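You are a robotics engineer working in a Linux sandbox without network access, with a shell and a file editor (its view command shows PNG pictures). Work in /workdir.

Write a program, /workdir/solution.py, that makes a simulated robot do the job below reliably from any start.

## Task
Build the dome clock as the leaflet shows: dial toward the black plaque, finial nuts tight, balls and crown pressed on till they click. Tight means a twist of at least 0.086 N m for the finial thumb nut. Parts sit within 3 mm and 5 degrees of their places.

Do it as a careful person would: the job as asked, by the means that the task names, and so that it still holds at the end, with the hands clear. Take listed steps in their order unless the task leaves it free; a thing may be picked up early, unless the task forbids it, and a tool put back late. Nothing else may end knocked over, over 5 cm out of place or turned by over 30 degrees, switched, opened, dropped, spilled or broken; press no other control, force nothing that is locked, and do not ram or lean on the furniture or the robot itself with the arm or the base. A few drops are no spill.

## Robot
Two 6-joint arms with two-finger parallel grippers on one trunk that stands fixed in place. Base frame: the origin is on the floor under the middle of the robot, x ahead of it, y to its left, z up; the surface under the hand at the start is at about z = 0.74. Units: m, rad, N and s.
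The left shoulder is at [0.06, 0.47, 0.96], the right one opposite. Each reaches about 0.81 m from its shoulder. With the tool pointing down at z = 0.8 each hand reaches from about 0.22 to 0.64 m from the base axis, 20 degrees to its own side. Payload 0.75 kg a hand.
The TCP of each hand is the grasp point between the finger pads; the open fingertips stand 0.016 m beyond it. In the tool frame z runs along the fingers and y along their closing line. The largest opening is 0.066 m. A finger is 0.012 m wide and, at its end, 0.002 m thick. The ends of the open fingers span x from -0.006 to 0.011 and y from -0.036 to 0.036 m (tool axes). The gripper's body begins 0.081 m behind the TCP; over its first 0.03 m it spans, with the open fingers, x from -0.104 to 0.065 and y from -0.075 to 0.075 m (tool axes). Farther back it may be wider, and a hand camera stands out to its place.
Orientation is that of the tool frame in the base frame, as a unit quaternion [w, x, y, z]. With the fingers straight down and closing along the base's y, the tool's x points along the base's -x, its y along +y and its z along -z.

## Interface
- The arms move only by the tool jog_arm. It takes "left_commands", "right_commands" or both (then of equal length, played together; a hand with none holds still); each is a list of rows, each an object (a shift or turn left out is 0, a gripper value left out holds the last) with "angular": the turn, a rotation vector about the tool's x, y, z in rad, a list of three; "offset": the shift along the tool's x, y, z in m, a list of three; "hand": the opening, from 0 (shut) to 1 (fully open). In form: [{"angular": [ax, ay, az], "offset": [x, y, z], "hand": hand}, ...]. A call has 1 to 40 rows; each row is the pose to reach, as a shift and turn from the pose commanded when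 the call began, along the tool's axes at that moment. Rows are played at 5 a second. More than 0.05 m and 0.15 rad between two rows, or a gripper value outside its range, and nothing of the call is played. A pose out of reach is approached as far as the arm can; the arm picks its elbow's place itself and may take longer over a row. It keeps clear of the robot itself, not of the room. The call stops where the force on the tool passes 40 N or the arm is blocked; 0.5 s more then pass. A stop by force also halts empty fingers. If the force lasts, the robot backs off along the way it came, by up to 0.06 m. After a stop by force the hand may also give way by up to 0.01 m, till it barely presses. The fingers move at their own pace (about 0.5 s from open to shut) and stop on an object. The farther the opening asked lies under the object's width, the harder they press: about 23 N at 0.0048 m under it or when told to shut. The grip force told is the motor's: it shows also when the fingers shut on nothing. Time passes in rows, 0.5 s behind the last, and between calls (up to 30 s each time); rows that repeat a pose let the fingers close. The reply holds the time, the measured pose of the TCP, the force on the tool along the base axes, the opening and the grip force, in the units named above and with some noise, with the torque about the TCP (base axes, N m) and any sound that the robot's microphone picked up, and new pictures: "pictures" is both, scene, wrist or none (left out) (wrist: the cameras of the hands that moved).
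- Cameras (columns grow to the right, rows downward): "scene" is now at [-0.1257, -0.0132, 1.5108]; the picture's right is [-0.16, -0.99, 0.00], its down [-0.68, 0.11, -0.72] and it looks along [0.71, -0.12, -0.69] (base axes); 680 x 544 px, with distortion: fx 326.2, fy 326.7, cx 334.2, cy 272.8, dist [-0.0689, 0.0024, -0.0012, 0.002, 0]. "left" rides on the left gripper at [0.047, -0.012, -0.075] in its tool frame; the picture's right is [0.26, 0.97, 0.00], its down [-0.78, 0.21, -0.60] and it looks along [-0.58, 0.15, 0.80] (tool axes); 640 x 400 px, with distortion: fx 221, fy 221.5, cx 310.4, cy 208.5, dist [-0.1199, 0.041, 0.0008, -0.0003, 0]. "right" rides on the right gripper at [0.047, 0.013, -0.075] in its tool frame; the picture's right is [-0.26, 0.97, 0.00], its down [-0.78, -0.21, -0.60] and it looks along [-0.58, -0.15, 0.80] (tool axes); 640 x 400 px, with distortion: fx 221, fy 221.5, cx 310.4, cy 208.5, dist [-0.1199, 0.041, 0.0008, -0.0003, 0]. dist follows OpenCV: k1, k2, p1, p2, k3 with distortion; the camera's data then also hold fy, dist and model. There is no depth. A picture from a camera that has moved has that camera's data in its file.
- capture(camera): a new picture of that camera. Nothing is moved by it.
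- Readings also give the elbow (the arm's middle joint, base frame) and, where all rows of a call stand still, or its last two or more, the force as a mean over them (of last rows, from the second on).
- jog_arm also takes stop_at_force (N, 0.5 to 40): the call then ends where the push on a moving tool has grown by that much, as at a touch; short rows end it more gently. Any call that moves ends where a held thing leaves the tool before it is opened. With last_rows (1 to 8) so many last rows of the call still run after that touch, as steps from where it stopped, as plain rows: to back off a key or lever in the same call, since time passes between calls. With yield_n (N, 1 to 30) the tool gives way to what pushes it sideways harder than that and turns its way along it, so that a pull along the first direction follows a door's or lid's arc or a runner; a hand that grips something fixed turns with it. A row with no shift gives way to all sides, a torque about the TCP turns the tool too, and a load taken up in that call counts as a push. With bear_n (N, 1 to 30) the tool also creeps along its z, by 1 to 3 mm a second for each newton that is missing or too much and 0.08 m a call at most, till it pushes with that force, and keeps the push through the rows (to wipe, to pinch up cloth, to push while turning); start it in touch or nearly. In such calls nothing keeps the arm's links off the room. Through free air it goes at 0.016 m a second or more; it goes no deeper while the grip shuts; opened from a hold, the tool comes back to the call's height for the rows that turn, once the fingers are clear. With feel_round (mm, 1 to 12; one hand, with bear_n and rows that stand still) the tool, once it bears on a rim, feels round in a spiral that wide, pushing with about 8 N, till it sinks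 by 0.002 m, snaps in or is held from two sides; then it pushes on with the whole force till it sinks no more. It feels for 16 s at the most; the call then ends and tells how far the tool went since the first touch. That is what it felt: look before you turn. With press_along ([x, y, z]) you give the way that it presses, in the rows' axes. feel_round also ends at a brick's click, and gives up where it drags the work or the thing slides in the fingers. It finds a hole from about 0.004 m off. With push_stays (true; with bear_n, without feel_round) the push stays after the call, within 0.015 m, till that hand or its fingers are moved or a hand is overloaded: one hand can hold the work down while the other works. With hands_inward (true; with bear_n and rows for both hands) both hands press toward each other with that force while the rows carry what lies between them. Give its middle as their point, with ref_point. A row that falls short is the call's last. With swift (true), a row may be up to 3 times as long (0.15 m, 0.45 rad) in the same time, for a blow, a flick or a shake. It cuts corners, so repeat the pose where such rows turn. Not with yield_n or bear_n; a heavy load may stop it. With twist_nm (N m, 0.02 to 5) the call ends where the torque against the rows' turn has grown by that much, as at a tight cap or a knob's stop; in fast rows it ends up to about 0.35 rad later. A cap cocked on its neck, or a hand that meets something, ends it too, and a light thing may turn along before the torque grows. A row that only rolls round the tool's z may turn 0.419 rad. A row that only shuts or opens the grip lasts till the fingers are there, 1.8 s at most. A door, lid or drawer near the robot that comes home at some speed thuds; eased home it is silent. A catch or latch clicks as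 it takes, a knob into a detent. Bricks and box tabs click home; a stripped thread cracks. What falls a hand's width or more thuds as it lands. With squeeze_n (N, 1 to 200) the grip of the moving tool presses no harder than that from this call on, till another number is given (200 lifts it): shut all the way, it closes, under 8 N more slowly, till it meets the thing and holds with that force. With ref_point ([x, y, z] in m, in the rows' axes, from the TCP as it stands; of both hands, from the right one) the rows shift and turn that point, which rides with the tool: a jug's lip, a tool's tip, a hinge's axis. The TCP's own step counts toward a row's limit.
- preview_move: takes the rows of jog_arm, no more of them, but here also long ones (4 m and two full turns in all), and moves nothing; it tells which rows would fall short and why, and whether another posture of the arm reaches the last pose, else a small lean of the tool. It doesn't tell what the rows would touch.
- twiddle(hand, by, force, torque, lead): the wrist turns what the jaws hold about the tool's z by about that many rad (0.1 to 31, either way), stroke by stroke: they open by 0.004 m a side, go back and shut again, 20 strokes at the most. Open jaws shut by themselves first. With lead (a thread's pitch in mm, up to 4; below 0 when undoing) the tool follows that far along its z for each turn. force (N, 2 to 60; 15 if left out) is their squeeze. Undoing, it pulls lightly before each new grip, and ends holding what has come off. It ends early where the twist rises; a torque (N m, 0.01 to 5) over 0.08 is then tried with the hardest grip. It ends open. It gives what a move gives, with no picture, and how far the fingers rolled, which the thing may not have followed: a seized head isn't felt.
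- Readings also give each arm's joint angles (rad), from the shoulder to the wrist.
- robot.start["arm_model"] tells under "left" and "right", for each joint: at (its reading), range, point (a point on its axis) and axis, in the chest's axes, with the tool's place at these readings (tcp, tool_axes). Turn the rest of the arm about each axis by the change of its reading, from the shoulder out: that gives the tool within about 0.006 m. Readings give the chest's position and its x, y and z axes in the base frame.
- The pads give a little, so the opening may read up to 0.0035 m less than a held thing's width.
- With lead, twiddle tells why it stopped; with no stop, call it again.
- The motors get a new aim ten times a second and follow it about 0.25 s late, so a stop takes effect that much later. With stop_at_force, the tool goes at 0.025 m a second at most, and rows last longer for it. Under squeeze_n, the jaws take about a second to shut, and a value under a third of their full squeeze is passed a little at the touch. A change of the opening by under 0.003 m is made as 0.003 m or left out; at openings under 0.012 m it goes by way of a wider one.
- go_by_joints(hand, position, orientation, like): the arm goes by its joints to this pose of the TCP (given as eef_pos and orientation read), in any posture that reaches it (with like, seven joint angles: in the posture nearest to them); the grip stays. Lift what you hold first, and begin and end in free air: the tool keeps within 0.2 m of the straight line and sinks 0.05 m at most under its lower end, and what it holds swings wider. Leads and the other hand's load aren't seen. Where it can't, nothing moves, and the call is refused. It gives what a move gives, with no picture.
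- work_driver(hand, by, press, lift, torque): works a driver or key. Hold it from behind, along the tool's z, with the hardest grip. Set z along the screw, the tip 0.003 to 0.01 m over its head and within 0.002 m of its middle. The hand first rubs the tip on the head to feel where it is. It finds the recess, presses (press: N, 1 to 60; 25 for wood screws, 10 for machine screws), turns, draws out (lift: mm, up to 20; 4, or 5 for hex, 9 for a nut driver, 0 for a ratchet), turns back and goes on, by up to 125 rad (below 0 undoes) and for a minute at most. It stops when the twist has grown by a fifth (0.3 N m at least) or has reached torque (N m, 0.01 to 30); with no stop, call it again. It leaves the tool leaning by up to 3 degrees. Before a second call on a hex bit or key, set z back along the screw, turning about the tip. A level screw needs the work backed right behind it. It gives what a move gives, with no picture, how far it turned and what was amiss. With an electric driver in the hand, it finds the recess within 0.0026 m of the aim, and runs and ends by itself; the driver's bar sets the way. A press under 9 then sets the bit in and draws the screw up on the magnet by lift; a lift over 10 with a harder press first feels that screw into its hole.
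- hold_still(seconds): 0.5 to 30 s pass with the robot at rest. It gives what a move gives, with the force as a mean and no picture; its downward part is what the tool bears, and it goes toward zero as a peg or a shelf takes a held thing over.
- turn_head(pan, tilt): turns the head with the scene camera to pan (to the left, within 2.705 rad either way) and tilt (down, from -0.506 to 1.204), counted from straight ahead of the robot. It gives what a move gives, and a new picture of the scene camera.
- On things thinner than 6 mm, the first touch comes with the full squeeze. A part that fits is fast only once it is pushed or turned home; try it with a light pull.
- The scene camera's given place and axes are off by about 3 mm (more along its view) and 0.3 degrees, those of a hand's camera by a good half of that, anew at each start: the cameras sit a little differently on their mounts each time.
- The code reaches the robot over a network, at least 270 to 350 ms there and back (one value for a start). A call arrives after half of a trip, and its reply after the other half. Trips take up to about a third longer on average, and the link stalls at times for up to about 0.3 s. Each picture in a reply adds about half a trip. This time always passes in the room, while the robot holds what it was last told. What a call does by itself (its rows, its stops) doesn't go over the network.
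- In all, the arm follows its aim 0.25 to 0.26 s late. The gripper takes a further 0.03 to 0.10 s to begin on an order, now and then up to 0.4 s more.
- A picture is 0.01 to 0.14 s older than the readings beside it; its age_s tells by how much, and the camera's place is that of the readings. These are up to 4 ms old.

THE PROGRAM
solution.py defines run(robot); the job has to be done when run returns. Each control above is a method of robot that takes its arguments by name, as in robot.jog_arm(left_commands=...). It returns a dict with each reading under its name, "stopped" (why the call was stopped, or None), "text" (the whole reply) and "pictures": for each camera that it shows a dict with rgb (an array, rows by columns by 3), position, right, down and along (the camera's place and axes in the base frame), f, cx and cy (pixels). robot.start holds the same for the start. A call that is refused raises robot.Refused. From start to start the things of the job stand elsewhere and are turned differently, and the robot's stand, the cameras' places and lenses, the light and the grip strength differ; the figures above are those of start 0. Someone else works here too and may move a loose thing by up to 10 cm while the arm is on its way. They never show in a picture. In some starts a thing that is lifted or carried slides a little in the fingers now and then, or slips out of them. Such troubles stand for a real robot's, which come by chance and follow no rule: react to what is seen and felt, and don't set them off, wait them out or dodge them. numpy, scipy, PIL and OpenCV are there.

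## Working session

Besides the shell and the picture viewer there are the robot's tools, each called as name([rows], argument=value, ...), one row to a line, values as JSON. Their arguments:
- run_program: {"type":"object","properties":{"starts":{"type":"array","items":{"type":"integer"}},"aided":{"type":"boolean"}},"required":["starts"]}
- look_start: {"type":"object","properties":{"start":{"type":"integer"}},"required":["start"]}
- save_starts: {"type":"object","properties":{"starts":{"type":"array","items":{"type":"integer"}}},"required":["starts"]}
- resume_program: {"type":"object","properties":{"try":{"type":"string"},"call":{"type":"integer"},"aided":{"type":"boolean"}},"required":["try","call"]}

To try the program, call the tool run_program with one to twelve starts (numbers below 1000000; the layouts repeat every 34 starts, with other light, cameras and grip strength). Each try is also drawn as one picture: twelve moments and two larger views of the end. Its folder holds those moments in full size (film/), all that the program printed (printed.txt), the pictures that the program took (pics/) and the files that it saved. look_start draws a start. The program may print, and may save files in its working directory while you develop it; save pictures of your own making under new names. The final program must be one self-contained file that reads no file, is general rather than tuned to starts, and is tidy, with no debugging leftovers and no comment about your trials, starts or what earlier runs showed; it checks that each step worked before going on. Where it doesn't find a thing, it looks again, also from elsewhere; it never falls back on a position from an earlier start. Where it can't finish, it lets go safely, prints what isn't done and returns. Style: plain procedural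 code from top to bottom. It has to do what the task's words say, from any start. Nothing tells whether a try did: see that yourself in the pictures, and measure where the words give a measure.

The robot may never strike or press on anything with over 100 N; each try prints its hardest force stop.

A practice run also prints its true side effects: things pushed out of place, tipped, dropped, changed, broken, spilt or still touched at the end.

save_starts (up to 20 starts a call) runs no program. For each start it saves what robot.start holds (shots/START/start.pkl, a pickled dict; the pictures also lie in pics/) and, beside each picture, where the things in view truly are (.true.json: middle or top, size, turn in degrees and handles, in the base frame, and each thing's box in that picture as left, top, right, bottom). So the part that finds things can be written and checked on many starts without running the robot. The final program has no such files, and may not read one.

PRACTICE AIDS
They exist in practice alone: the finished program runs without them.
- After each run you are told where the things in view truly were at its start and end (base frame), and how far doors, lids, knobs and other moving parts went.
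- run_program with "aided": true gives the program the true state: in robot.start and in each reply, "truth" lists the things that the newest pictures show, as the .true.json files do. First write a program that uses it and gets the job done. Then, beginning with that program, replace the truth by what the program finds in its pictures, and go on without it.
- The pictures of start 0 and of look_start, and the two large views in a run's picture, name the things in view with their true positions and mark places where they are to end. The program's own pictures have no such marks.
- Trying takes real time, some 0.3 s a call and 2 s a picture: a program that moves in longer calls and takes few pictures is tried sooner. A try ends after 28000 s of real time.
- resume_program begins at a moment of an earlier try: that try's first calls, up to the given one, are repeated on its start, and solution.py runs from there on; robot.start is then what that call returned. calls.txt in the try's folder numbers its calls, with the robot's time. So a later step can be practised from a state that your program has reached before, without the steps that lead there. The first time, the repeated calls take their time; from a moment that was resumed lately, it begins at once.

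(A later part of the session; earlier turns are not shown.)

```bash
cd /workdir; cat src/j_*.py
```

```text
# ---------------------------------------------------------------- going to look

# Poses of the left hand (the right one mirrors them) from which its camera overlooks the table: x, y, heading, lean.
OVERLOOKS = ((0.36, 0.38, 0, -15), (0.45, 0.42, -90, 0), (0.40, 0.20, -30, -15), (0.40, 0.12, 30, 0))


def take_in(view):
    """Measures what the view shows, and forgets the loose things that it shows to be gone."""
    view["seen"] = notice(view)
    for thing in list(THINGS.values()):
        if thing["where"] == "loose" and thing["name"] not in view["seen"] and gone(thing, view):
            if thing["name"] == "base":
                raise RuntimeError("the base is no longer where it was")
            lose(thing)
    return view


def look(hand):
    return take_in(picture(hand))


def look_for(thing, hand):
    """Takes a picture with the hand, and tells whether it shows the thing, or None if it shows too little of its place.

    A thing that may have toppled is fitted afresh.
    """
    view = look(hand)
    if thing["name"] not in THINGS or thing["where"] != "loose":
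        return thing["name"] in THINGS
    seen = thing["name"] in view["seen"]
    if coarseness(view, middle_of(thing), 0.018) == np.inf:
        return seen or None
    sure = thing["kind"] in ("ball", "platform", "movement", "dome") or thing["stay"].get("examined")
    if thing["kind"] not in RESTS or seen and sure:
        return seen
    return refit(thing, view) or seen


def park():
    for hand in HANDS:
        travel(hand, PARKED)


def overview():
    park()
    return view_of(order("turn_head", pan=0.0, tilt=0.85), "scene")


def rise(hand, height):
    """Straight up, slowly at first."""
    start = tool_now(hand)
    if height > 0.02:
        slide(hand, shifted(start, 0.012 * UP), pace=0.006, learn=False)
    return slide(hand, shifted(start, height * UP), pace=0.015)


def change_opening(hand, opening):
    """Opens or shuts the empty fingers, higher up if they would meet something on their way."""
    if abs(width_now(hand) - opening) < 0.002:
        return
    cloud = obstacles()
    for _ in range(3):
        if min(clearance(hand, joints_now(hand), width, cloud) for width in np.linspace(width_now(hand), opening, 6)) > 0.006:
            break
        if not joints_along(hand, [shifted(tool_now(hand), 0.02 * UP)], joints_now(hand)):
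            break
        rise(hand, 0.02)
    set_opening(hand, opening)
    if width_now(hand) > opening + 0.003:
        raise RuntimeError("something is caught between the fingers")


def open_wide(hand):
    if not held_by(hand) and width_now(hand) < WIDEST - 0.004:
        change_opening(hand, WIDEST)


def high_views():
    views = []
    for hand in HANDS:
        side = -MIRROR[hand]
        for x, y, heading, lean in () if held_by(hand) else OVERLOOKS:
            tool = pose_of([x, side * y, TABLE + 0.29], tool_rot(side * heading * DEG, lean * DEG))
            views.append(look_from(hand, true_joints(hand, tool)))
    return views


def blocked(point, eye, cloud):
    """True if something stands between the eye and the point's neighbourhood."""
    line, cloud = unit(eye - point), cloud.T - point
    along = cloud @ line
    near = (along > 0.07) & (along < norm(eye - point))
    return bool((np.linalg.norm(cloud[near] - along[near, None] * line, axis=1) < 0.012).any())


def viewpoint(point, distance, earlier=(), hands=HANDS, side=None, low=False):
    """A hand and its joint angles for a picture of the point from about so far, or None.

    The picture is to be unlike the earlier views, to look along the line 'side' either way if that is given,
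    and to be taken from low down if that is asked for.
    """
    options, cloud = [], obstacles()
    sights = [unit(point - view["pose"][:3, 3]) for view in earlier]
    for hand in hands:
        here, busy = joints_now(hand), bool(held_by(hand))
        for lean, heading, more in product((-30, -10, 10, 30, 45), range(0, 360, 20), (0, 0.05, 0.12)):
            rot = tool_rot(heading * DEG, lean * DEG)
            tool = pose_of(point - (distance + more) * rot[:, 2], rot)
            q, sight = true_joints(hand, tool), unit(point - carry(tool, MOUNT[hand][:3, 3]))
            if strain(q) < 2:
                cost = strain(q) + 15 * more + 0.1 * norm(q - here) + (-3 * sight[2] if low else 0.2 * abs(lean - 5) * DEG) + 3 * busy
                cost += sum(2 * np.exp(-(norm(sight - other) / 0.6) ** 2) for other in sights)
                options.append((cost + (0 if side is None else 4 * (1 - abs(sight @ side))), hand, q))
    best = (np.inf, None)
    for cost, hand, q in sorted(options, key=lambda option: option[0]):
        if cost < best[0] and clearance(hand, q, WIDEST, cloud, load_of(hand), 0.03) > 0.02:
            eye = carry(true_tool(hand, q), MOUNT[hand][:3, 3])
            best = min(best, (cost + 3 * blocked(point, eye, cloud), (hand, q)), key=lambda option: option[0])
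    return best[1]


def look_from(hand, q):
    open_wide(hand)
    travel(hand, q)
    return picture(hand)


def look_at(point, distance, earlier=(), side=None):
    place = viewpoint(point, distance, earlier, HANDS, side)
    if not place:
        raise RuntimeError("no hand can get a look there")
    return look_from(*place)


def missing():
    return [names for names in ([name for name in group if name not in THINGS] for group in GROUPS) if names]


def vague(name, views, limit):
    clear = (without_others(view, name, glass=True) for view in views)
    return name in THINGS and not any(coarseness(view, middle_of(THINGS[name]), 0.018) < limit for view in clear)


def confirm(names, views):
    """Adds views from close by till they bear out where the named parts were found; what stays vague is dropped."""
    first = len(views)
    for _ in range(3):
        count = len(views)
        for name in names:
            if vague(name, views, CLOSE):
                views += close_views([middle_of(THINGS[name])], 0.07, 1, views[first:])
        if len(views) == count:
            break
        find(names, views)
    for name in names:
        if name in THINGS and min(coarseness(view, middle_of(THINGS[name])) for view in views) > 1.5 * CLOSE:
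            del THINGS[name]


def close_views(points, distance, count, earlier=()):
    """So many views of each of the points, as far as the hands can get them, unlike the earlier ones from near by."""
    views = []
    for point in np.array(points):
        for _ in range(count):
            near = [view for view in [*earlier, *views] if norm(view["pose"][:3, 3] - point) < distance + 0.16]
            place = viewpoint(point, distance, near)
            if place:
                views.append(take_in(look_from(*place)))
    return views


def examine_fallen(name):
    """Looks at a part that was lost from several sides, as it may lie in any way."""
    kind, point = kind_named(name), middle_of(THINGS[name])
    views = close_views([point], 0.08, 4)
    for view in views:
        locate(view)
    clear = [view for view in (without_others(view, name, glass=True) for view in views) if coarseness(view, point) < np.inf]
    if name in THINGS and len(clear) > 1:
        score, pose = true_rest(clear, kind, point[:2])
        if score > 0.95:
            THINGS[name]["stay"]["sightings"] = []
            put_at_rest(name, pose, 0.001, 0.05)["stay"]["examined"] = True
            for view in views:
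                notice(view, [name])


def blind_spots(views):
    """A few places in the midst of those parts of the table that the views hide or show too coarsely."""
    spots, sharpness, chosen = np.c_[ROOM["sought"], np.full(len(ROOM["sought"]), TABLE + 0.008)], 0, []
    for view in views:
        clear = without_others(view, glass=True)
        pixel = np.linalg.norm(spots - view["pose"][:3, 3], axis=1) / view["focal"][0]
        sharpness += in_sight(clear, pixels_of(clear, spots)) * (0.004 / pixel) ** 2
    free = KDTree(obstacles()[:2].T).query(spots[:, :2], distance_upper_bound=0.02)[0] > 0.008
    spots = spots[(sharpness < 1) & free]
    while len(spots) > 3 and len(chosen) < 4:
        chosen.append(spots[KDTree(spots).query_ball_point(spots, 0.08, return_length=True).argmax()])
        spots = spots[np.linalg.norm(spots - chosen[-1], axis=1) > 0.1]
    return chosen


def more_views(stage, views):
    """Further views in the search for the missing parts, ever farther afield."""
    if stage == 0:
        return []
    if stage == 1:
        return close_views([carry(LOST[name], outer_body(kind_named(name))["middle"])
                            for names in missing() for name in names if name in LOST], 0.17, 3)
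    if stage == 2:
        return close_views(blind_spots(views), 0.15, 2)
    if stage == 3:
        return [take_in(view) for view in high_views()]
    return close_views([[x, y, TABLE] for x in (0.28, 0.55) for y in (-0.45, -0.15, 0.15, 0.45)], 0.2, 1)


def search(views):
    """Finds the missing parts: in these views, else round where they were last, else anywhere on the table."""
    for stage in range(5):
        if stage == 3 and any(name not in THINGS for name in GROUPS[-1]):
            for thing in [THINGS[name] for name in GROUPS[-1] if name in THINGS and THINGS[name]["where"] == "loose"]:
                lose(thing)  # one small part may have been taken for another
        count = len(views)
        views += more_views(stage, views)
        sought = missing() if stage == 0 or len(views) > count else []
        for names in sought:
            find(names, views)
        for names in sought:
            confirm(names, views)
        for name in sum(sought, []):
            if name in THINGS and name in LOST and kind_named(name) not in ("ball", "dome"):
                examine_fallen(name)
        if ["movement"] in sought and "movement" in THINGS and upright(place_of(THINGS["movement"])):
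            check_front("movement")
        if not missing():
            return


def survey():
    """Finds everything on the table, and with that the errors of the arms and cameras."""
    for hand in HANDS:
        play(hand, [shifted(aim_of(hand), max(0.01, TABLE + 0.32 - aim_of(hand)[2, 3]) * UP)])
    views = [overview()]
    map_room(views[0])
    find_disc(views[0])
    find_wood(views[0])
    views += high_views()
    for view in views:
        notice(view)
    find_rods(views, np.pi / 2)
    search(views)
    if "board" in THINGS and "platform" in THINGS:
        if carry(inverse(place_of(THINGS["board"])), middle_of(THINGS["platform"]))[1] < 0:
            turn_about(THINGS["board"])


def take_stock():
    """Looks the table over again after something was lost or moved."""
    view = overview()
    if "base" not in notice(view) or gone(THINGS["base"], view):
        find_disc(view)
        notice(view, ["base"])
    take_in(view)
    find_wood(view)
    if built("pendulum") and not built("dome") or not turn_known():
        settle_base(60 * DEG)
    search([view])


def glance():
    """A look over the table with the head. False if something had been moved, which is then found again."""
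    view = take_in(overview())
    unmoved = not missing()
    search([view])
    return unmoved


def settle_base(within):
    """Measures the base from several sides. It may have turned by 'within', which its rods show, or the platform on them."""
    put_disc(place_of(THINGS["base"]), 0.006)
    views, free = [], [hand for hand in HANDS if not held_by(hand)]
    for hand in sorted(free * 2, key=lambda hand: (parked(hand), hand)):
        place = viewpoint(middle_of(THINGS["base"]) + 0.03 * UP, 0.13, views, [hand])
        if place:
            views.append(look_from(*place))
    if not any(["base" in take_in(view)["seen"] for view in views]):
        raise RuntimeError("the base is not where it was expected")
    if built("platform"):
        examine_top(within)
    else:
        find_rods(views, within if built("pillar") else np.pi / 2)


def check_front(name):
    """Makes sure, from the side, which way the plaque or the dial faces. False if that can't be made out."""
    thing, views = THINGS[name], []
    for count in range(4):
        views.append(take_in(look_at(middle_of(thing), 0.13, views, side=place_of(thing)[:3, 1])))
        if name not in THINGS:
            raise RuntimeError("the %s is not where it was" % name)
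        evidence = front_evidence(thing, views)
        if abs(evidence) > (0.8 if count < 3 else 0.3) and (evidence > 0 or count):
            if evidence < 0:
                turn_about(thing)
            return True
    return False


def examine_ball(name):
    """Looks at a loose ball from low down on several sides, till it is clear where its flat with the hole is."""
    views, pose = [], None
    for _ in range(8):
        centre = carry(place_of(THINGS[name]), BALL_CENTRE * UP)
        place = viewpoint(centre, 0.045, views, low=True)
        if not place:
            break
        view = look_from(*place)
        view["seen"] = notice(view, [other for other in THINGS if other != name])
        if gone(THINGS[name], view):
            break
        views.append(without_others(view, name, glass=True))
        for view in views:
            view["pose"] = camera_pose(view)
        pose, margin = ball_pose(views, centre)
        if margin > 0.18:
            break
    if pose is None:
        lose(THINGS[name])
        raise RuntimeError("the ball is not where it was")
    THINGS[name]["stay"]["sightings"] = []
    put_at_rest(name, pose, 0.001, 0.05)
    for view in views:
        notice(view, [name])


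def examine(name, within):
    """Measures a part on the base from two sides, or more at need; it may have turned by 'within'."""
    was, views = place_of(watch("base", doubt_of(0.002, 0.03))), []
    thing = watch(name, doubt_of(0.001))
    pose = place_of(thing)
    for count in range(4):
        views.append(look_at(carry(pose, thing["features"][0][0]["middle"]), 0.075, views))
        notice(views[-1], ["base"])
        slid = (place_of(THINGS["base"])[:3, 3] - was[:3, 3]) * [1, 1, 0]
        if count and find_turn(thing, shifted(pose, slid), views[::-1], within) >= 2:
            return thing
    fasten(thing, "base", place_of(THINGS["base"]) @ inverse(was) @ pose)
    raise RuntimeError("the %s doesn't show on the base as it should" % name)


def examine_top(within):
    """The platform, or the movement on it, shows how the base stands, also once the nuts hide the rods."""
    top, base = THINGS["movement" if built("movement") else "platform"], THINGS["base"]
    turn = yaw_of(place_of(top)) - yaw_of(place_of(base))
    pose = place_of(examine(top["name"], within))
    put("base", pose_of(place_of(base)[:3, 3], rot_z(yaw_of(pose) - turn)), doubt_of(0.001, 0.01))
    fasten(top, "base", pose)


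def sits(thing, heights=(0.0,)):
    """True if a close view shows the small part where it was put on the clock, or one of these heights above that."""
    views, features = [], [(outer_body(thing["kind"]), "any")]
    for _ in range(3):
        views.append(look_at(middle_of(thing), 0.07, views))
        poses = [shifted(place_of(thing), height * UP) for height in heights]
        if any(fit(views[-1], features, pose, doubt_of(0.001, 0.002, 0.01, 0.001), (3, 2, 2))["share"] > 0.6 for pose in poses):
            return True
    return False
```

```bash
cd /workdir; cat src/k_*.py
```

```text
# ---------------------------------------------------------------- taking things and setting them down

# The shifts and turns with which a part is tried when it doesn't go in at once.
SEARCH = [np.r_[0, 0, 0, 0, 0, turn * DEG] for turn in (0, 0, 1.7, -1.7)] + [
    radius * MM * np.r_[np.cos(a), np.sin(a), 0, 0, 0, 0] for radius in (1.4, 2.5) for a in np.arange(5) * 0.4 * np.pi + radius]


def tool_for(thing, pose, height=0.0):
    """The tool's pose that has the held thing so high above this pose."""
    return shifted(pose, height * UP) @ inverse(thing["in_hand"])


def squared(in_hand, plan):
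    """A pose in the hand once the pads have centred the thing and turned it square to them."""
    pinch = carry(plan["grip"], plan["pad"])
    rot = rot_between(in_hand[:3, :3] @ plan["grip"][:3, 1], np.array([0, 1.0, 0])) @ in_hand[:3, :3]
    return pose_of(carry(in_hand, pinch) * [1, 0, 1] - rot @ pinch, rot)


def measure_held(thing, view, shift):
    """Corrects the thing's pose in the hand by a picture.

    It is taken to be within about 'shift' of where it was, unless it clearly shows to have slid farther between the pads.
    """
    kind, tool = thing["kind"], view["tool"]
    pose, features, lever = tool @ thing["in_hand"], KINDS[kind]["features"], np.eye(6)
    lever[:3, 3:] = np.cross(np.eye(3), thing["in_hand"][:3, 3] - thing["hold"]["pad"]).T
    axes = np.kron(np.eye(2), tool[:3, :3]) @ lever

    def spread(shift, turn):
        sideways = min(0.3 * turn, 0.006)
        return axes @ np.diag(np.array([shift, 0.0005, shift, sideways, turn, sideways]) ** 2) @ axes.T

    near = spread(shift, 0.002 if kind in ("ball", "dome") else 20 * shift)
    found = good_fit(view, features, pose, near, 0.55)
    if not found or found["share"] < 0.8:
        across = unit(np.cross(thing["hold"]["pad"] - MOUNT[view["camera"]][:3, 3], [0, 1, 0]))
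        turns = np.array([0] if kind == "ball" else [-0.12, 0, 0.12])
        starts = [twisted(pose, axes @ np.r_[slip * across, 0, turn, 0]) for slip in np.arange(-5, 6, 2.5) * MM for turn in turns]
        if kind == "pillar":
            starts += [pose @ pose_of([0, 0, slip * MM]) for slip in np.arange(-14, 15, 2)]
        fits = [good_fit(view, features, start, spread(0.0015, 0.002 + 0.4 * turns.max()), 0.65, (7, 5, 3, 2)) for start in starts]
        least = 0.12 + max(fit(view, [(body, "any") for body, _ in features], pose, near)["share"], found["share"] if found else 0)
        found = max((other for other in fits if other and other["share"] > least), key=lambda other: other["share"], default=found)
    if found:
        thing["in_hand"] = inverse(tool) @ found["pose"]
    return bool(found)


def lower(hand, goal, heights, steer=0.55):
    """Steps down through these heights above the goal, steering with the wrist. False at a touch."""
    for height in heights:
        if not sink(hand, shifted(goal, height * UP)):
            return False
        nudge(hand, steer * np.clip(miss(hand, goal), -0.003, 0.003))
    return True


def reach_for(thing, plan):
    """Brings the open fingers round the thing, making sure on the way that it is still there."""
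    hand, was, q = plan["hand"], place_of(known(thing["name"])), plan["take"]["path"][-1]
    ARMS[hand]["point"], aside = plan["pad"], np.zeros(3)
    if thing["name"] == "base":  # a rod that is to be pinched passes well between the fingers
        aside = 0.5 * (carry(was @ plan["grip"], plan["pad"]) - was[:3, 3]) * [1, 1, 0]
        q = (joints_along(hand, [shifted(true_tool(hand, q), aside)], q) or [q])[0]
    open_wide(hand)
    travel(hand, q)
    seen = look_for(thing, hand)
    change_opening(hand, plan["opening"])
    for height in (0.035, 0.018):
        if seen is False and thing["where"] == "loose" and thing["name"] != "base":
            lose(thing)
        if seen is False or gap(was, place_of(thing)) > 0.008 or norm(twist_between(was, place_of(thing))[3:]) > 0.3:
            raise RuntimeError("the %s is not where it was" % thing["kind"])
        if not slide(hand, shifted(place_of(thing) @ plan["grip"], height * UP + aside * (height > 0.02))):
            ROOM["barred"].append((hand, plan["take"]["tool"]))
            raise RuntimeError("the hand has met something on its way to the %s" % thing["kind"])
        if height > 0.02:
            seen = bool(look_for(thing, hand) or seen and thing["name"] in THINGS)
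    lower(hand, place_of(thing) @ plan["grip"], (0.011, 0.005, 0))


def grasp(thing, plan):
    """Shuts the fingers on the thing, and checks by their opening that they have it."""
    hand = plan["hand"]
    reach_for(thing, plan)
    set_opening(hand, 0)
    if not holds(hand, plan):
        set_opening(hand, plan["opening"])
        if thing["name"] == "base":
            put_disc(place_of(thing), 0.01)
        elif thing["where"] == "loose":
            lose(thing)
        raise RuntimeError("the fingers didn't shut on the %s" % thing["kind"])


def take(thing, plan):
    hand = plan["hand"]
    grasp(thing, plan)
    thing.update(where=hand, in_hand=squared(inverse(tool_now(hand)) @ place_of(thing), plan),
                 hold={key: plan[key] for key in ("pad", "widths", "opening", "rough")} | {"cost": 0.0})
    rise(hand, LIFT)
    measure_held(thing, picture(hand), 0.001)


def bring(thing, plan, goal):
    """Carries the held thing to the top of the plan's way down to the goal."""
    hand = plan["hand"]
    ARMS[hand]["point"] = thing["in_hand"][:3, 3]
    q = true_joints(hand, tool_for(thing, goal, plan["set"]["rise"]), plan["set"]["path"][-1])
    travel(hand, plan["set"]["path"][-1] if q is None else q)


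def set_down(thing, plan):
    """Sets the held thing on the table at the plan's goal and sees where it came to rest."""
    hand, goal = plan["hand"], plan["goal"]
    bring(thing, plan, goal)
    measure_held(thing, look(hand), 0.0007)
    for height in (0.03, 0.012):
        slide(hand, tool_for(thing, goal, height))
    lower(hand, tool_for(thing, goal), (0.005, 0.002, 0, -0.002))
    put_at_rest(thing["name"], goal, 0.003, 0.2)
    set_opening(hand, plan["opening"] - 0.004)
    rise(hand, LIFT)
    open_wide(hand)
    seen = look_for(thing, hand)
    place = seen is None and viewpoint(middle_of(thing), 0.09, hands=[hand])
    if place:
        travel(*place)
        seen = look_for(thing, hand)
    if not seen:
        lose(thing)
        raise RuntimeError("the %s didn't stay where it was set down" % thing["kind"])


def shift_aside(name, onward):
    """Moves the thing to a free place from which 'onward' has a good plan. False if there is none."""
    thing = known(name)
    plan = plan_stop(thing, onward)
    if plan and thing["where"] not in HANDS:
        take(thing, plan)
    if plan:
        set_down(thing, plan)
    return bool(plan)


def has_grip(thing):
    """True if a hand can take the thing where it is, and not only by a makeshift grip."""
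    here, cloud = place_of(thing), obstacles([thing["name"]])
    own = carry(here, KINDS[thing["kind"]]["skin"]).T
    grips = [grip for grip in grips_on(thing["kind"], here) if grip["cost"] < 5]
    places = [(station(hand, here @ grip["grip"], LIFT), grip) for hand in HANDS for grip in grips]
    return any(place["cost"] < 3 and crowding(place, grip["opening"], cloud, own) < 2
               for place, grip in sorted(places, key=lambda pair: pair[0]["cost"]))


def put_away(thing):
    """Moves a thing to a free place from which it can be taken again."""
    return shift_aside(thing["name"], lambda pose: plan_carry(thing, pose, all_round(pose, 4), LIFT))


def clear_deck(name):
    """Seeks a small part that is nowhere on the table on the base's deck, and takes it off."""
    kind, point, score, pose = kind_named(name), middle_of(THINGS["base"]), 0.0, None
    for distance in (0.12, 0.06):
        views = close_views([point], distance, 4)
        if len(views) < 3:
            return
        score, pose = seek_on_deck(views, kind)
        point = carry(pose, outer_body(kind)["middle"])
    if score > 0.65:
        thing = put_at_rest(name, pose, 0.001, 0.05)
        thing.update(where="watched", features=[(outer_body(kind), "any")])
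        try:
            put_away(thing)
        finally:
            if thing["where"] in ("watched", "built"):
                lose(thing)


def grip_with(thing, other, pose):
    """True if a hand could take the thing, were the other one at this pose."""
    stay = other["stay"]
    other["stay"] = dict(stay, pose=pose)
    free = has_grip(thing)
    other["stay"] = stay
    return free


def clear_round(thing):
    """Moves away the loose part that keeps the hands from the thing. False if there is none."""
    here = place_of(thing)
    others = [other for other in THINGS.values() if other is not thing and other["where"] == "loose"
              and other["kind"] not in ("base", *FIXTURES) and gap(place_of(other), here) < 0.3]
    for other in sorted(others, key=lambda other: gap(place_of(other), here) - outer_body(other["kind"])["middle"][2]):
        def onward(pose):
            return grip_with(thing, other, pose) and plan_carry(other, pose, all_round(pose, 4), LIFT)

        if grip_with(thing, other, pose_of()) and shift_aside(other["name"], onward):
            return True
    return False


def make_ready(name, onward):
    """The plan that 'onward' makes for the thing, after stops on the table to turn it or bring it nearer where need be."""
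    for stops in range(5):
        thing = known(name)
        plan = onward(starting_pose(thing))
        if plan and plan["cost"] < 6 + 3 * stops:
            return plan
        if not (thing["where"] == "loose" and not has_grip(thing) and clear_round(thing)) and not shift_aside(name, onward):
            break
    if not plan:
        if thing["where"] == "loose":
            lose(thing)  # to look at it afresh
        raise RuntimeError("no hand can bring the %s to its place" % kind_named(name))
    return plan


def let_down(hand, goal, entry, short):
    """Lets the held thing down till the tool is at the goal, or 'short' of it; it meets its mate 'entry' above the goal.

    Tells whether it got there.
    """
    def height():
        return -miss(hand, goal)[2]

    lower(hand, goal, entry + np.array([0.014, 0.009, 0.004]))
    near = np.arange(entry - 0.001, max(entry - 0.010, short + 0.002), -0.004)
    lower(hand, goal, [*near, *np.arange(entry - 0.022, short + 0.006, -0.015), short + 0.001], steer=0)
    for _ in range(30):
        before = height()
        if before < short - 0.003 or not press(hand, goal, 7) or before - height() < 0.001:
            break
    return height() < short + min(0.3 * entry, 0.0025 + 0.04 * entry)


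def seat_part(name, host, mounts, entry, drop, short=0.0):
    """Fetches a part and lets it down onto its host, at the handiest of these poses in the host's frame.

    Once it is let go there it counts as built.
    """
    def onward(pose):
        return plan_carry(THINGS[name], pose, [levelled(place_of(THINGS[host]) @ mount) for mount in mounts], drop)

    watch("base", doubt_of(0.001, 0.015))
    plan = make_ready(name, onward)
    thing, hand = known(name), plan["hand"]
    mount = min(mounts, key=lambda mount: norm(twist_between(place_of(THINGS[host]) @ mount, plan["goal"])))
    if thing["where"] not in HANDS:
        preview(plan)
        take(thing, plan)

    def seat():
        return levelled(place_of(THINGS[host]) @ mount)

    bring(thing, plan, seat())
    NOW["part"], thing["clicked"], thing["tight"] = thing, False, False
    for height in np.linspace(drop, entry + 0.022, 2 + int((drop - entry) / 0.06))[1:]:
        measure_held(thing, look(hand), 0.0007)
        slide(hand, tool_for(thing, seat(), height))
    for attempt, offset in enumerate(SEARCH):
        was, view = tool_for(thing, seat()), look(hand)
        measure_held(thing, view, 0.0007)
        if attempt and host == "pendulum":
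            find_turn(watch(host, doubt_of(0.001)), place_of(THINGS[host]), [view], 20 * DEG)
        if norm(twist_between(was, tool_for(thing, seat())) * [1, 1, 0, 0.1, 0.1, 0.1]) > 0.002:
            for height in (0.032, 0.022):
                slide(hand, tool_for(thing, twisted(seat(), offset), entry + height), pace=0.01)
        rocked = (levelled(place_of(THINGS[host])) @ mount)[2, 3] - seat()[2, 3]
        if let_down(hand, tool_for(thing, twisted(seat(), offset)), entry, short + rocked) or thing["clicked"]:
            fasten(thing, host, place_of(THINGS[host]) @ mount)
            leave(plan)
            return
        for height in (0.035, 0.026):
            slide(hand, tool_for(thing, twisted(seat(), offset), entry + height), pace=0.01)
        if host != "pendulum":
            watch(host, doubt_of(0.0007, 0.012))
    slide(hand, tool_for(thing, seat(), drop))
    thing["failures"] = thing.get("failures", 0) + 1
    if thing["failures"] % 2 == 0:
        put_away(thing)  # to take it afresh
    raise RuntimeError("the %s doesn't go on" % thing["kind"])


def preview(plan):
    """A look at the seat with the empty hand, from the posture in which the part will come."""
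    hand, cloud = plan["hand"], obstacles()
    for q in plan["set"]["path"][-2:]:
        if clearance(hand, q, WIDEST, cloud) > 0.008:
            open_wide(hand)
            travel(hand, q)
            look(hand)
            return


def leave(plan):
    """Lets go of a part that has been seated."""
    set_opening(plan["hand"], plan["opening"] - 0.004)
    rise(plan["hand"], min(plan["set"]["rise"], LIFT))


def press_on(thing, top, opening):
    """Presses on the thing's top with the fingertips, harder and harder till it clicks."""
    point, cloud, places = np.array([0.0045, 0, 0.016]), obstacles([thing["name"]]), []
    for hand in HANDS:
        for lean in (0, 15 * DEG):
            for heading in np.arange(SPOKES) * SPOKE:
                rot = tool_rot(heading, lean)
                place = station(hand, pose_of(carry(place_of(thing), top * UP) - rot @ point, rot), 0.05)
                if place["path"]:
                    places.append((place["cost"] + 4 * lean + 0.1 * norm(place["path"][-1] - joints_now(hand)), place))
    places = [(cost + crowding(place, opening, cloud), place) for cost, place in sorted(places, key=lambda pair: pair[0])[:40]]
    cost, place = min(places, key=lambda pair: pair[0], default=(np.inf, None))
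    if cost == np.inf:
        raise RuntimeError("no hand can press on the %s" % thing["kind"])
    hand, goal = place["hand"], place["tool"]
    ARMS[hand]["point"] = point
    change_opening(hand, opening)
    travel(hand, place["path"][-1])
    for height in (0.032, 0.018):
        slide(hand, shifted(goal, height * UP))
    lower(hand, goal, (0.013, 0.008, 0.003))
    lower(hand, goal, (0, -0.003), steer=0)
    for force in (6, 10, 14, 18, 22, 26, 30):
        if NOW["part"]["clicked"] or norm(miss(hand, goal)) > 0.009 or not press(hand, goal, force):
            break
    rise(hand, 0.05)
```

```bash
cd /workdir; cat src/l_*.py
```

```text
# ---------------------------------------------------------------- bringing the base within reach of both hands

# What it costs to clear a kind of thing out of the base's way.
BOTHER = {"pillar": 3.0, "platform": 3.0, "dome": 3.0, "nut": 0.3}


def distance_to_way(points, start, end):
    way = end - start
    share = np.clip((points[:, :2] - start) @ way / max(way @ way, 1e-9), 0, 1)
    return np.linalg.norm(points[:, :2] - start - share[:, None] * way, axis=1)


def in_the_way(goal):
    """The things that the base would come near if it slid straight to the goal, or would hem in against the robot."""
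    start, found = place_of(THINGS["base"])[:2, 3], []
    for thing in THINGS.values():
        if thing["name"] != "base" and thing["where"] == "loose":
            pose = place_of(thing)
            room = distance_to_way(carry(pose, KINDS[thing["kind"]]["skin"][::7]), start, goal[:2, 3]).min() - BASE_RADIUS
            if room < 0.014 * (norm(start - goal[:2, 3]) > 0) or (
                    thing["kind"] not in FIXTURES and pose[0, 3] < 0.24 and gap(pose, goal) < 0.19):
                found.append(thing)
    return found


def awkwardness(pose):
    """How hard the clock is to build there: each rod has to be near one shoulder, and the middle near both."""
    points = carry(pose, MM * np.array([[0, 0, 0], [-ROD, 0, 0], [ROD, 0, 0]]))[:, :2]
    spans = np.array([np.linalg.norm(points - SHOULDER[hand][:2], axis=1) for hand in HANDS])
    tall = [middle_of(THINGS["dome"])[None]] if "dome" in THINGS else []
    room = np.linalg.norm(np.vstack(tall + [ROOM["leaflet"], [[9, 9, 9]]])[:, :2] - points[0], axis=1).min()
    return (max(spans[:, 1:].min(0).max() - 0.49, 0) / 0.035) ** 2 + (max(spans[:, 0].max() - 0.54, 0) / 0.035) ** 2 \
        + (max(0.26 - room, 0) / 0.06) ** 2


def work_pose():
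    """The best pose for the base, counting the trouble of getting it there; None if it had best stay."""
    here, spots, bother = place_of(THINGS["base"]), ROOM["table"], {}

    def trouble(pose):
        things = in_the_way(pose)
        for thing in (thing for thing in things if thing["name"] not in bother):
            movable = thing["kind"] not in FIXTURES
            bother[thing["name"]] = BOTHER.get(thing["kind"], 1.0) + 12 * (not has_grip(thing)) if movable else np.inf
        return sum(bother[thing["name"]] for thing in things)

    best = (awkwardness(here) + min(trouble(here), 30) - 1.5, None)
    for spot in spots[(ROOM["inside"] > BASE_RADIUS + 0.012) & (spots[:, 0] < 0.47) & (np.abs(spots[:, 1]) < 0.1)]:
        poses = [pose_of([*spot, TABLE], rot_z(yaw_of(here) + turn)) for turn in np.arange(-90, 91, 15) * DEG]
        cost, pose = min(((awkwardness(pose) + 0.6 * abs(wrap(yaw_of(pose) - yaw_of(here))), pose) for pose in poses),
                         key=lambda option: option[0])
        if cost < best[0]:
            best = min(best, (cost + trouble(pose), pose), key=lambda option: option[0])
    return best[1]


def plan_drag(goal):
    """A grip with which one hand can slide the base to the goal, turning it as far as it can; that takes the wide grip."""
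    here, cloud, best = place_of(THINGS["base"]), obstacles(["base"]), {"cost": np.inf}
    own, twist = carry(here, KINDS["base"]["skin"]).T, twist_between(here, goal)
    for share in (1, 0.5, 0):
        end = twisted(here, twist * [1, 1, 1, 1, 1, share])
        for hand in HANDS:
            for grip in filter(lambda grip: share == 0 or grip["opening"] > 0.05, grips_on("base", here)):
                take = station(hand, here @ grip["grip"], LIFT)
                cost = take["cost"] + 3 * (1 - share) * abs(twist[5])
                way = [between(here, end, part) @ grip["grip"] for part in np.linspace(0, 1, 7)]
                path = cost < best["cost"] and joints_along(hand, way + [shifted(way[-1], LIFT * UP)], take["path"][0])
                if path:
                    cost += max(map(strain, path))
                    if cost < best["cost"]:
                        cost += crowding(take, grip["opening"], cloud, own) + crowding({"hand": hand, "path": path, "crowding": None},
                                                                                       grip["opening"], cloud)
                    if cost < best["cost"]:
                        best = dict(grip, cost=cost, hand=hand, take=take, goal=end)
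    if best["cost"] == np.inf:
        raise RuntimeError("no hand can take hold of the base")
    return best


def drag(plan):
    base, hand = THINGS["base"], plan["hand"]
    grasp(base, plan)
    start, grip = place_of(base), inverse(place_of(base)) @ tool_now(hand)
    count = 1 + int(max(gap(start, plan["goal"]) / 0.04, abs(twist_between(start, plan["goal"])[5]) / 0.35))
    for k in [*range(1, count + 1), count]:
        done = slide(hand, shifted(between(start, plan["goal"], k / count) @ grip, 0.001 * UP), pace=0.01)
        if not done or not holds(hand, plan):
            break
        pose = tool_now(hand) @ inverse(grip)
        put_disc(pose_of([*pose[:2, 3], TABLE], rot_z(yaw_of(pose))), 0.004 if k == count else 0.015)
    ARMS[hand]["trim"][:] = 0
    rest(hand)
    set_opening(hand, plan["opening"])
    rise(hand, LIFT)
    settle_base(40 * DEG)


def keep_free(start, end):
    spots = ROOM["table"]
    spots = spots[distance_to_way(spots, start[:2, 3], end[:2, 3]) < BASE_RADIUS + 0.015]
    ROOM["reserved"] = np.c_[spots, np.full(len(spots), TABLE)]


def make_room():
    """Moves away the small parts that the hands couldn't take any more once the clock stands beside them."""
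    glance()
    base = place_of(THINGS["base"])
    keep_free(base, base)
    ROOM["coming"] = np.vstack([carry(shifted(base, PLATFORM_SEAT * MM * UP), KINDS[kind]["skin"])
                                for kind in ("platform", "movement")])
    ROOM["reserved"] = np.vstack([ROOM["reserved"], ROOM["coming"]])
    try:
        for name in ("nut 1", "nut 2", "movement", "crown"):
            if name in THINGS and gap(place_of(THINGS[name]), base) < 0.2 and not has_grip(THINGS[name]):
                ROOM["coming"], coming = np.zeros((0, 3)), ROOM["coming"]
                put_away(THINGS[name])
                ROOM["coming"] = coming
    finally:
        ROOM["coming"] = np.zeros((0, 3))


def place_base():
    """Slides the base to where both hands reach it, clearing loose parts out of its way."""
    for _ in range(5):
        goal = work_pose()
        if goal is None:
            break
        keep_free(place_of(THINGS["base"]), goal)
        for thing in in_the_way(goal):
            if not (put_away(thing) or clear_round(thing) and put_away(thing)):
                raise RuntimeError("the %s can't be moved out of the base's way" % thing["kind"])
        if glance():
            drag(plan_drag(goal))
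    make_room()
    if not check_front("base"):
        raise RuntimeError("the plaque can't be made out")


# ---------------------------------------------------------------- the steps of the leaflet

# Heights of the seats above the base's underside (mm), and where the balls sit on the pendulum.
PILLAR_SEAT, PLATFORM_SEAT, DOME_SEAT = 28.0, 98.0, 19.5
NUT_STOP = 0.005  # a nut slides down its rod till it is so far above the platform
NUT_HOLD = 0.0215  # the TCP's height above the platform while a nut is turned
PINS = [spun(np.eye(4), (45 + 90 * k) * DEG) @ pose_of([PIN_CIRCLE * MM, 0, 18 * MM]) for k in range(4)]


def next_of(kind):
    """The name of a part of this kind that is still to be put on: one in a hand, else the nearest."""
    left = [thing for thing in THINGS.values() if thing["kind"] == kind and thing["where"] in ("loose", *HANDS)]
    if not left:
        raise RuntimeError("a %s is not to be found" % kind)
    return min(left, key=lambda thing: (thing["where"] == "loose") * gap(place_of(thing), place_of(THINGS["base"])))["name"]


def vacant(seats, host, kind):
    places = [inverse(place_of(THINGS[host])) @ place_of(thing) for thing in built(kind)]
    return [seat for seat in seats if all(gap(seat, place) > 0.01 for place in places)]


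def on_rods(height):
    return [pose_of(MM * np.array([side * ROD, 0, height])) for side in (-1, 1)]


def fit_pendulum():
    if not built("pendulum"):
        seat_part("pendulum", "base", all_round(pose_of([0, 0, 28 * MM]), 4), (SOCKET_TOP - 28) * MM, 0.10)
    examine("pendulum", 8 * DEG)


def press_ball(ball):
    """Presses a ball till it clicks. The pendulum may spin under the fingers, so at need the other balls are pressed too."""
    NOW["part"] = ball
    for target in [ball, ball] + built("ball"):
        if ball["clicked"]:
            return
        press_on(target, 0.0187, 0)
        examine("pendulum", 44 * DEG)
        if not ball["clicked"] and not sits(target):
            ball["clicked"] = target is not ball
            lose(target)
            raise RuntimeError("a ball has come off its pin")
    if not ball["clicked"]:
        raise RuntimeError("a ball doesn't click")


def stand_ball(name):
    """Makes sure that a ball stands on its flat; where the hand can't lean far enough, it is turned there by stages."""
    for _ in range(8):
        if known(name)["where"] in HANDS:
            return
        examine_ball(name)
        ball = THINGS[name]
        if upright(place_of(ball)):
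            return
        if not has_grip(ball):
            clear_round(ball)
        plan = plan_turning(ball)
        take(ball, plan)
        set_down(ball, plan)
    raise RuntimeError("a ball won't stand on its flat")


def plan_turning(ball):
    """The carry that sets a ball down as nearly upright as can be; for one that lies on its top, any heading will do."""
    here, spots, best = place_of(ball), free_spots(ball)[:5], (np.inf, None)
    if tilt_of(here) > 170 * DEG:
        away = min((here[:2, 3] - SHOULDER[hand][:2] for hand in HANDS), key=norm)
        here = pose_of(here[:3, 3], rot_z(np.arctan2(away[1], away[0])) @ rot_y(179.9 * DEG))
        put_at_rest(ball["name"], here, 0.001, 0.002)
    for stage, tilt in enumerate(tilt for tilt in BALL_TILTS if tilt * DEG < tilt_of(here) + 0.1):
        for number, spot in enumerate(spots):
            if best[0] > 3 * stage + 0.5 * number:
                plan = plan_carry(ball, here, all_rests("ball", spot, rot_y(tilt * DEG)), LIFT)
                if plan and plan["cost"] + 3 * stage + 0.5 * number < best[0]:
                    best = (plan["cost"] + 3 * stage + 0.5 * number, plan)
    if not best[1]:
        raise RuntimeError("no hand can turn a ball")
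    return best[1]


def fit_balls():
    """Opposite pins take their balls in turn, so that the pendulum leans as little as can be."""
    if THINGS["pendulum"]["where"] != "watched":
        examine("pendulum", 44 * DEG)
    while True:
        for ball in built("ball"):
            press_ball(ball)
        pins = vacant(PINS, "pendulum", "ball")
        if not pins:
            return
        if len(pins) == 3:
            pins = [max(pins, key=lambda pin: gap(pin, built("ball")[0]["mount"]))]
        name = next_of("ball")
        stand_ball(name)
        seat_part(name, "pendulum", [pose for pin in pins for pose in all_round(pin)], 0.006, 0.075)
        examine("pendulum", 44 * DEG)


def true_pendulum():
    """Turns the pendulum by its knob till its arms stand midway between the rods."""
    for _ in range(5):
        settle_base(25 * DEG)
        pendulum = examine("pendulum", 20 * DEG)
        turn = wrap(yaw_of(place_of(THINGS["base"])) - yaw_of(place_of(pendulum)), np.pi / 2)
        if abs(turn) < 2 * DEG:
            fasten(pendulum, "base", place_of(pendulum))
            return
        goal = pose_of(place_of(pendulum)[:3, 3], rot_z(yaw_of(place_of(pendulum)) + turn))
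        plan = plan_carry(pendulum, place_of(pendulum), [goal], LIFT)
        if not plan:
            raise RuntimeError("no hand can turn the pendulum")
        grasp(pendulum, plan)
        slide(plan["hand"], goal @ inverse(place_of(pendulum)) @ tool_now(plan["hand"]), pace=0.01, learn=False)
        fasten(pendulum, "base", goal)
        leave(plan)
    raise RuntimeError("the pendulum doesn't stay as it is turned")


def fit_pillars():
    if not built("pillar") and not any(map(held_by, HANDS)):
        make_room()
    while len(built("pillar")) < 2:
        name = next_of("pillar")
        pose = place_of(THINGS[name])
        if THINGS[name]["where"] == "loose" and not upright(pose) and pose[:2, 2] @ pose[:2, 3] > 0:
            put_at_rest(name, pose @ pose_of([0, 0, 70 * MM], rot_x(np.pi)), 0.002, 0.05)  # either end may be its top
        seats = [pose for seat in vacant(on_rods(PILLAR_SEAT), "base", "pillar") for pose in all_round(seat)]
        seat_part(name, "base", seats, (ROD_TOP - PILLAR_SEAT) * MM, 0.125)


def fit_platform():
    if not built("platform"):
        before = yaw_of(place_of(THINGS["base"]))
        settle_base(15 * DEG)
        change = wrap(yaw_of(place_of(THINGS["base"])) - before)
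        if abs(change) < 3 * DEG:  # the rods showed better without the pillars
            put("base", spun(place_of(THINGS["base"]), -change / 2), doubt_of(0.001, 0.01))
        seats = all_round(pose_of([0, 0, PLATFORM_SEAT * MM]), 2)
        seat_part("platform", "base", seats, (ROD_TOP - PLATFORM_SEAT) * MM, 0.07)
    examine_top(12 * DEG)


def pinch_line(hand):
    """The upright plane midway between the pads, as a level direction and a distance along it."""
    tool = tool_now(hand)
    return tool[:2, 1], tool[:2, 1] @ carry(tool, ARMS[hand]["point"])[:2]


def hover(hand, foot, shift=(0, 0), least=-2.0, **options):
    """Rests the arm over the nut whose foot is to end there, making up for what the hand has sunk or risen."""
    high = tool_now(hand)[2, 3] - foot[2] - NUT_HOLD
    rest(hand, shift, np.interp(high, [0.003 * least, 0.002, 0.003, 0.006], [least, 0.7, 0.7, 1.5]), **options)


def check_nut_held(hand):
    if not 0.011 < width_now(hand) < 0.019:
        raise RuntimeError("the fingers have lost the nut")


def regrip(hand, foot, back):
    """Opens, rolls back and shuts on the nut again. Each grip tells more of where its foot is, which is corrected."""
    last = pinch_line(hand)
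    foot[:2] += last[0] * (last[1] - last[0] @ foot[:2])
    hover(hand, foot, opening=0.026)
    if back:
        roll(hand, back)
    for attempt in range(3):
        if attempt:
            set_opening(hand, 0.026)
        for _ in range(4):
            off, high = foot - carry(tool_now(hand), ARMS[hand]["point"]), tool_now(hand)[2, 3] - foot[2] - NUT_HOLD
            if norm(off[:2]) < 0.001 and -0.0025 < high < 0.003:
                break
            hover(hand, foot, off)
        set_opening(hand, 0)
        check_nut_held(hand)
        line = pinch_line(hand)
        if abs(np.linalg.det([last[0], line[0]])) > 0.5:
            foot[:2] = np.linalg.solve([last[0], line[0]], [last[1], line[1]])
        else:
            foot[:2] += line[0] * (line[1] - line[0] @ foot[:2])
        if abs(carry(inverse(tool_now(hand)), foot + 0.0105 * UP)[0] - ARMS[hand]["point"][0]) < 0.0017:
            break
    hover(hand, foot, least=-0.3)


def twist_now(hand):
    return NOW["reply"][hand + "_wrist_torque"][2]


def run_free(hand, free):
    """One long stroke on a nut; the twists that are read while it runs free are gathered. False once it turns stiffly."""
    left = 2.6 - MIRROR[hand] * joints_now(hand)[5]
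    count = max(int(left / 1.2), 1)
    for _ in range(count):
        start = tool_now(hand)
        stiff = not roll(hand, left / count, twist_nm=0.2) or twist_now(hand) > np.median(free) + 0.075
        check_nut_held(hand)
        if stiff or gap(start, tool_now(hand)) > 0.0028:
            return False
        free.append(twist_now(hand))
    return True


def turn_tight(hand, free):
    """Turns a nut on by small steps. True once the twist shows that it is tight."""
    twists = [0.0, 0.0]
    for _ in range(14):
        roll(hand, 0.08)
        check_nut_held(hand)
        twists.append(twist_now(hand) - np.median(free))
        if np.median(twists[-3:]) > 0.115:
            return True
    return False


def screw_down(hand, foot, free):
    """Runs the nut down its rod stroke by stroke, then turns it tight; one that was run down before is tried for that first."""
    ARMS[hand]["point"] = np.array([0.001, 0, 0.01])
    rest(hand, down=1.0)
    stiff = len(free) > 12
    for _ in range(22):
        if stiff or not run_free(hand, free):
            regrip(hand, foot, min(0.0, 0.5 - MIRROR[hand] * joints_now(hand)[5]))
            if turn_tight(hand, free):
                hover(hand, foot, opening=0.026)
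                return
        stiff = False
        regrip(hand, foot, -2.6 - MIRROR[hand] * joints_now(hand)[5])
    raise RuntimeError("a nut doesn't get tight")


def tighten(nut):
    """Takes a nut that sits on its rod from above and screws it down; the base may slide meanwhile."""
    pose = shifted(place_of(nut), NUT_STOP * UP)
    plan = plan_carry(nut, pose, [pose], LIFT, steepest=0)
    if not plan:
        raise RuntimeError("no hand can turn a nut")
    watch("base", doubt_of(0.001, 0.015))
    grasp(nut, dict(plan, grip=shifted(plan["grip"], NUT_STOP * UP)))
    was, foot = place_of(nut)[:3, 3], place_of(nut)[:3, 3].copy()
    try:
        screw_down(plan["hand"], foot, nut.setdefault("free", [WRIST_DRAG] * 3))
        nut["tight"] = True
    finally:
        put_disc(shifted(place_of(THINGS["base"]), foot - was), 0.008)
    rise(plan["hand"], 0.06)


def fit_nuts():
    while True:
        slack = [nut for nut in built("nut") if not nut["tight"]]
        rods = vacant(on_rods(PLATFORM_SEAT + 3), "base", "nut")
        if slack and not sits(slack[0], (NUT_STOP, NUT_STOP / 2, 0)):
            lose(slack[0])
            raise RuntimeError("a nut isn't on its rod")
        if slack:
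            tighten(slack[0])
            settle_base(32 * DEG)
        elif rods:
            seat_part(next_of("nut"), "base", [pose for rod in rods for pose in all_round(rod)],
                      (ROD_TOP - PLATFORM_SEAT - 3) * MM, 0.06, short=NUT_STOP)
            examine_top(8 * DEG)
        else:
            return


def fit_movement():
    if not built("movement"):
        movement = known("movement")
        for _ in range(3):
            if not upright(movement["stay"]["pose"]):
                shift_aside("movement", lambda pose: upright(pose) and {"cost": 0.0})
        if not upright(movement["stay"]["pose"]):
            raise RuntimeError("no hand can stand the movement up")
        if movement["where"] == "loose" and not check_front("movement"):
            put_away(movement)
            raise RuntimeError("the dial can't be made out")
        check_front("base")
        platform = examine("platform", 4 * DEG)
        turn = np.pi * (place_of(platform)[:3, 1] @ place_of(THINGS["base"])[:3, 1] < 0)
        seat_part("movement", "platform", [pose_of([0, 0, 3 * MM], rot_z(turn))], 0.010, 0.07)
        fasten(platform, "base", place_of(platform))
    examine("movement", 4 * DEG)


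def fit_crown():
    if not built("crown"):
        seat_part("crown", "movement", all_round(pose_of([0, 0, 64.2 * MM])), 0.0078, 0.06, short=0.0025)
    crown = NOW["part"] = THINGS["crown"]
    if not crown["clicked"]:
        press_on(crown, 0.0257, 0.009)
    if not crown["clicked"]:
        examine("movement", 8 * DEG)
        if not sits(crown, (0, 0.002, 0.004)):
            lose(crown)
        raise RuntimeError("the crown doesn't click")
    fasten(THINGS["movement"], "base", place_of(THINGS["movement"]))


def dome_is_home():
    """Measures the dome by its knob, and tells whether that stands where it does on a dome that is all the way down."""
    base = watch("base", doubt_of(0.002))
    dome = put("dome", place_of(THINGS["dome"]), doubt_of(0.005, height=0.004))
    views = []
    try:
        for _ in range(3):
            views.append(look_at(middle_of(dome), 0.1, views))
        seen = sum("dome" in notice(view, ["base", "dome"]) for view in views)
    finally:
        fasten(dome, "base", place_of(dome))
    if seen < 2:
        raise RuntimeError("the dome doesn't show on the base")
    return gap(place_of(dome), place_of(base)) < 0.006 and dome["mount"][2, 3] < DOME_SEAT * MM + 0.0035


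def fit_dome():
    seats = all_round(pose_of([0, 0, DOME_SEAT * MM]))
    if not built("dome"):
        watch("base", doubt_of(0.003, 0.03))
        close_views([middle_of(THINGS["base"])], 0.16, 2)
        seat_part("dome", "base", seats, 0.085, 0.205)
    for offset in SEARCH:
        if dome_is_home():
            return
        dome = THINGS["dome"]
        seat = pose_of(carry(place_of(THINGS["base"]), DOME_SEAT * MM * UP), place_of(dome)[:3, :3])
        plan = plan_carry(dome, place_of(dome), [seat], LIFT)
        if not plan:
            break
        grasp(dome, plan)
        goal = shifted(seat @ inverse(place_of(dome)) @ tool_now(plan["hand"]), offset[:3])
        rise(plan["hand"], 0.015)
        slide(plan["hand"], shifted(goal, 0.025 * UP), pace=0.005)
        let_down(plan["hand"], goal, 0.008, 0.0)
        fasten(dome, "base", seat)
        leave(plan)
    raise RuntimeError("the dome doesn't go all the way down")


STEPS = [("finding the parts", survey), ("placing the base", place_base), ("the pendulum", fit_pendulum), ("the balls", fit_balls),
         ("turning the pendulum true", true_pendulum), ("the pillars", fit_pillars), ("the platform", fit_platform),
         ("the nuts", fit_nuts), ("the movement", fit_movement), ("the crown", fit_crown), ("the dome", fit_dome),
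         ("clearing the hands", park)]
```

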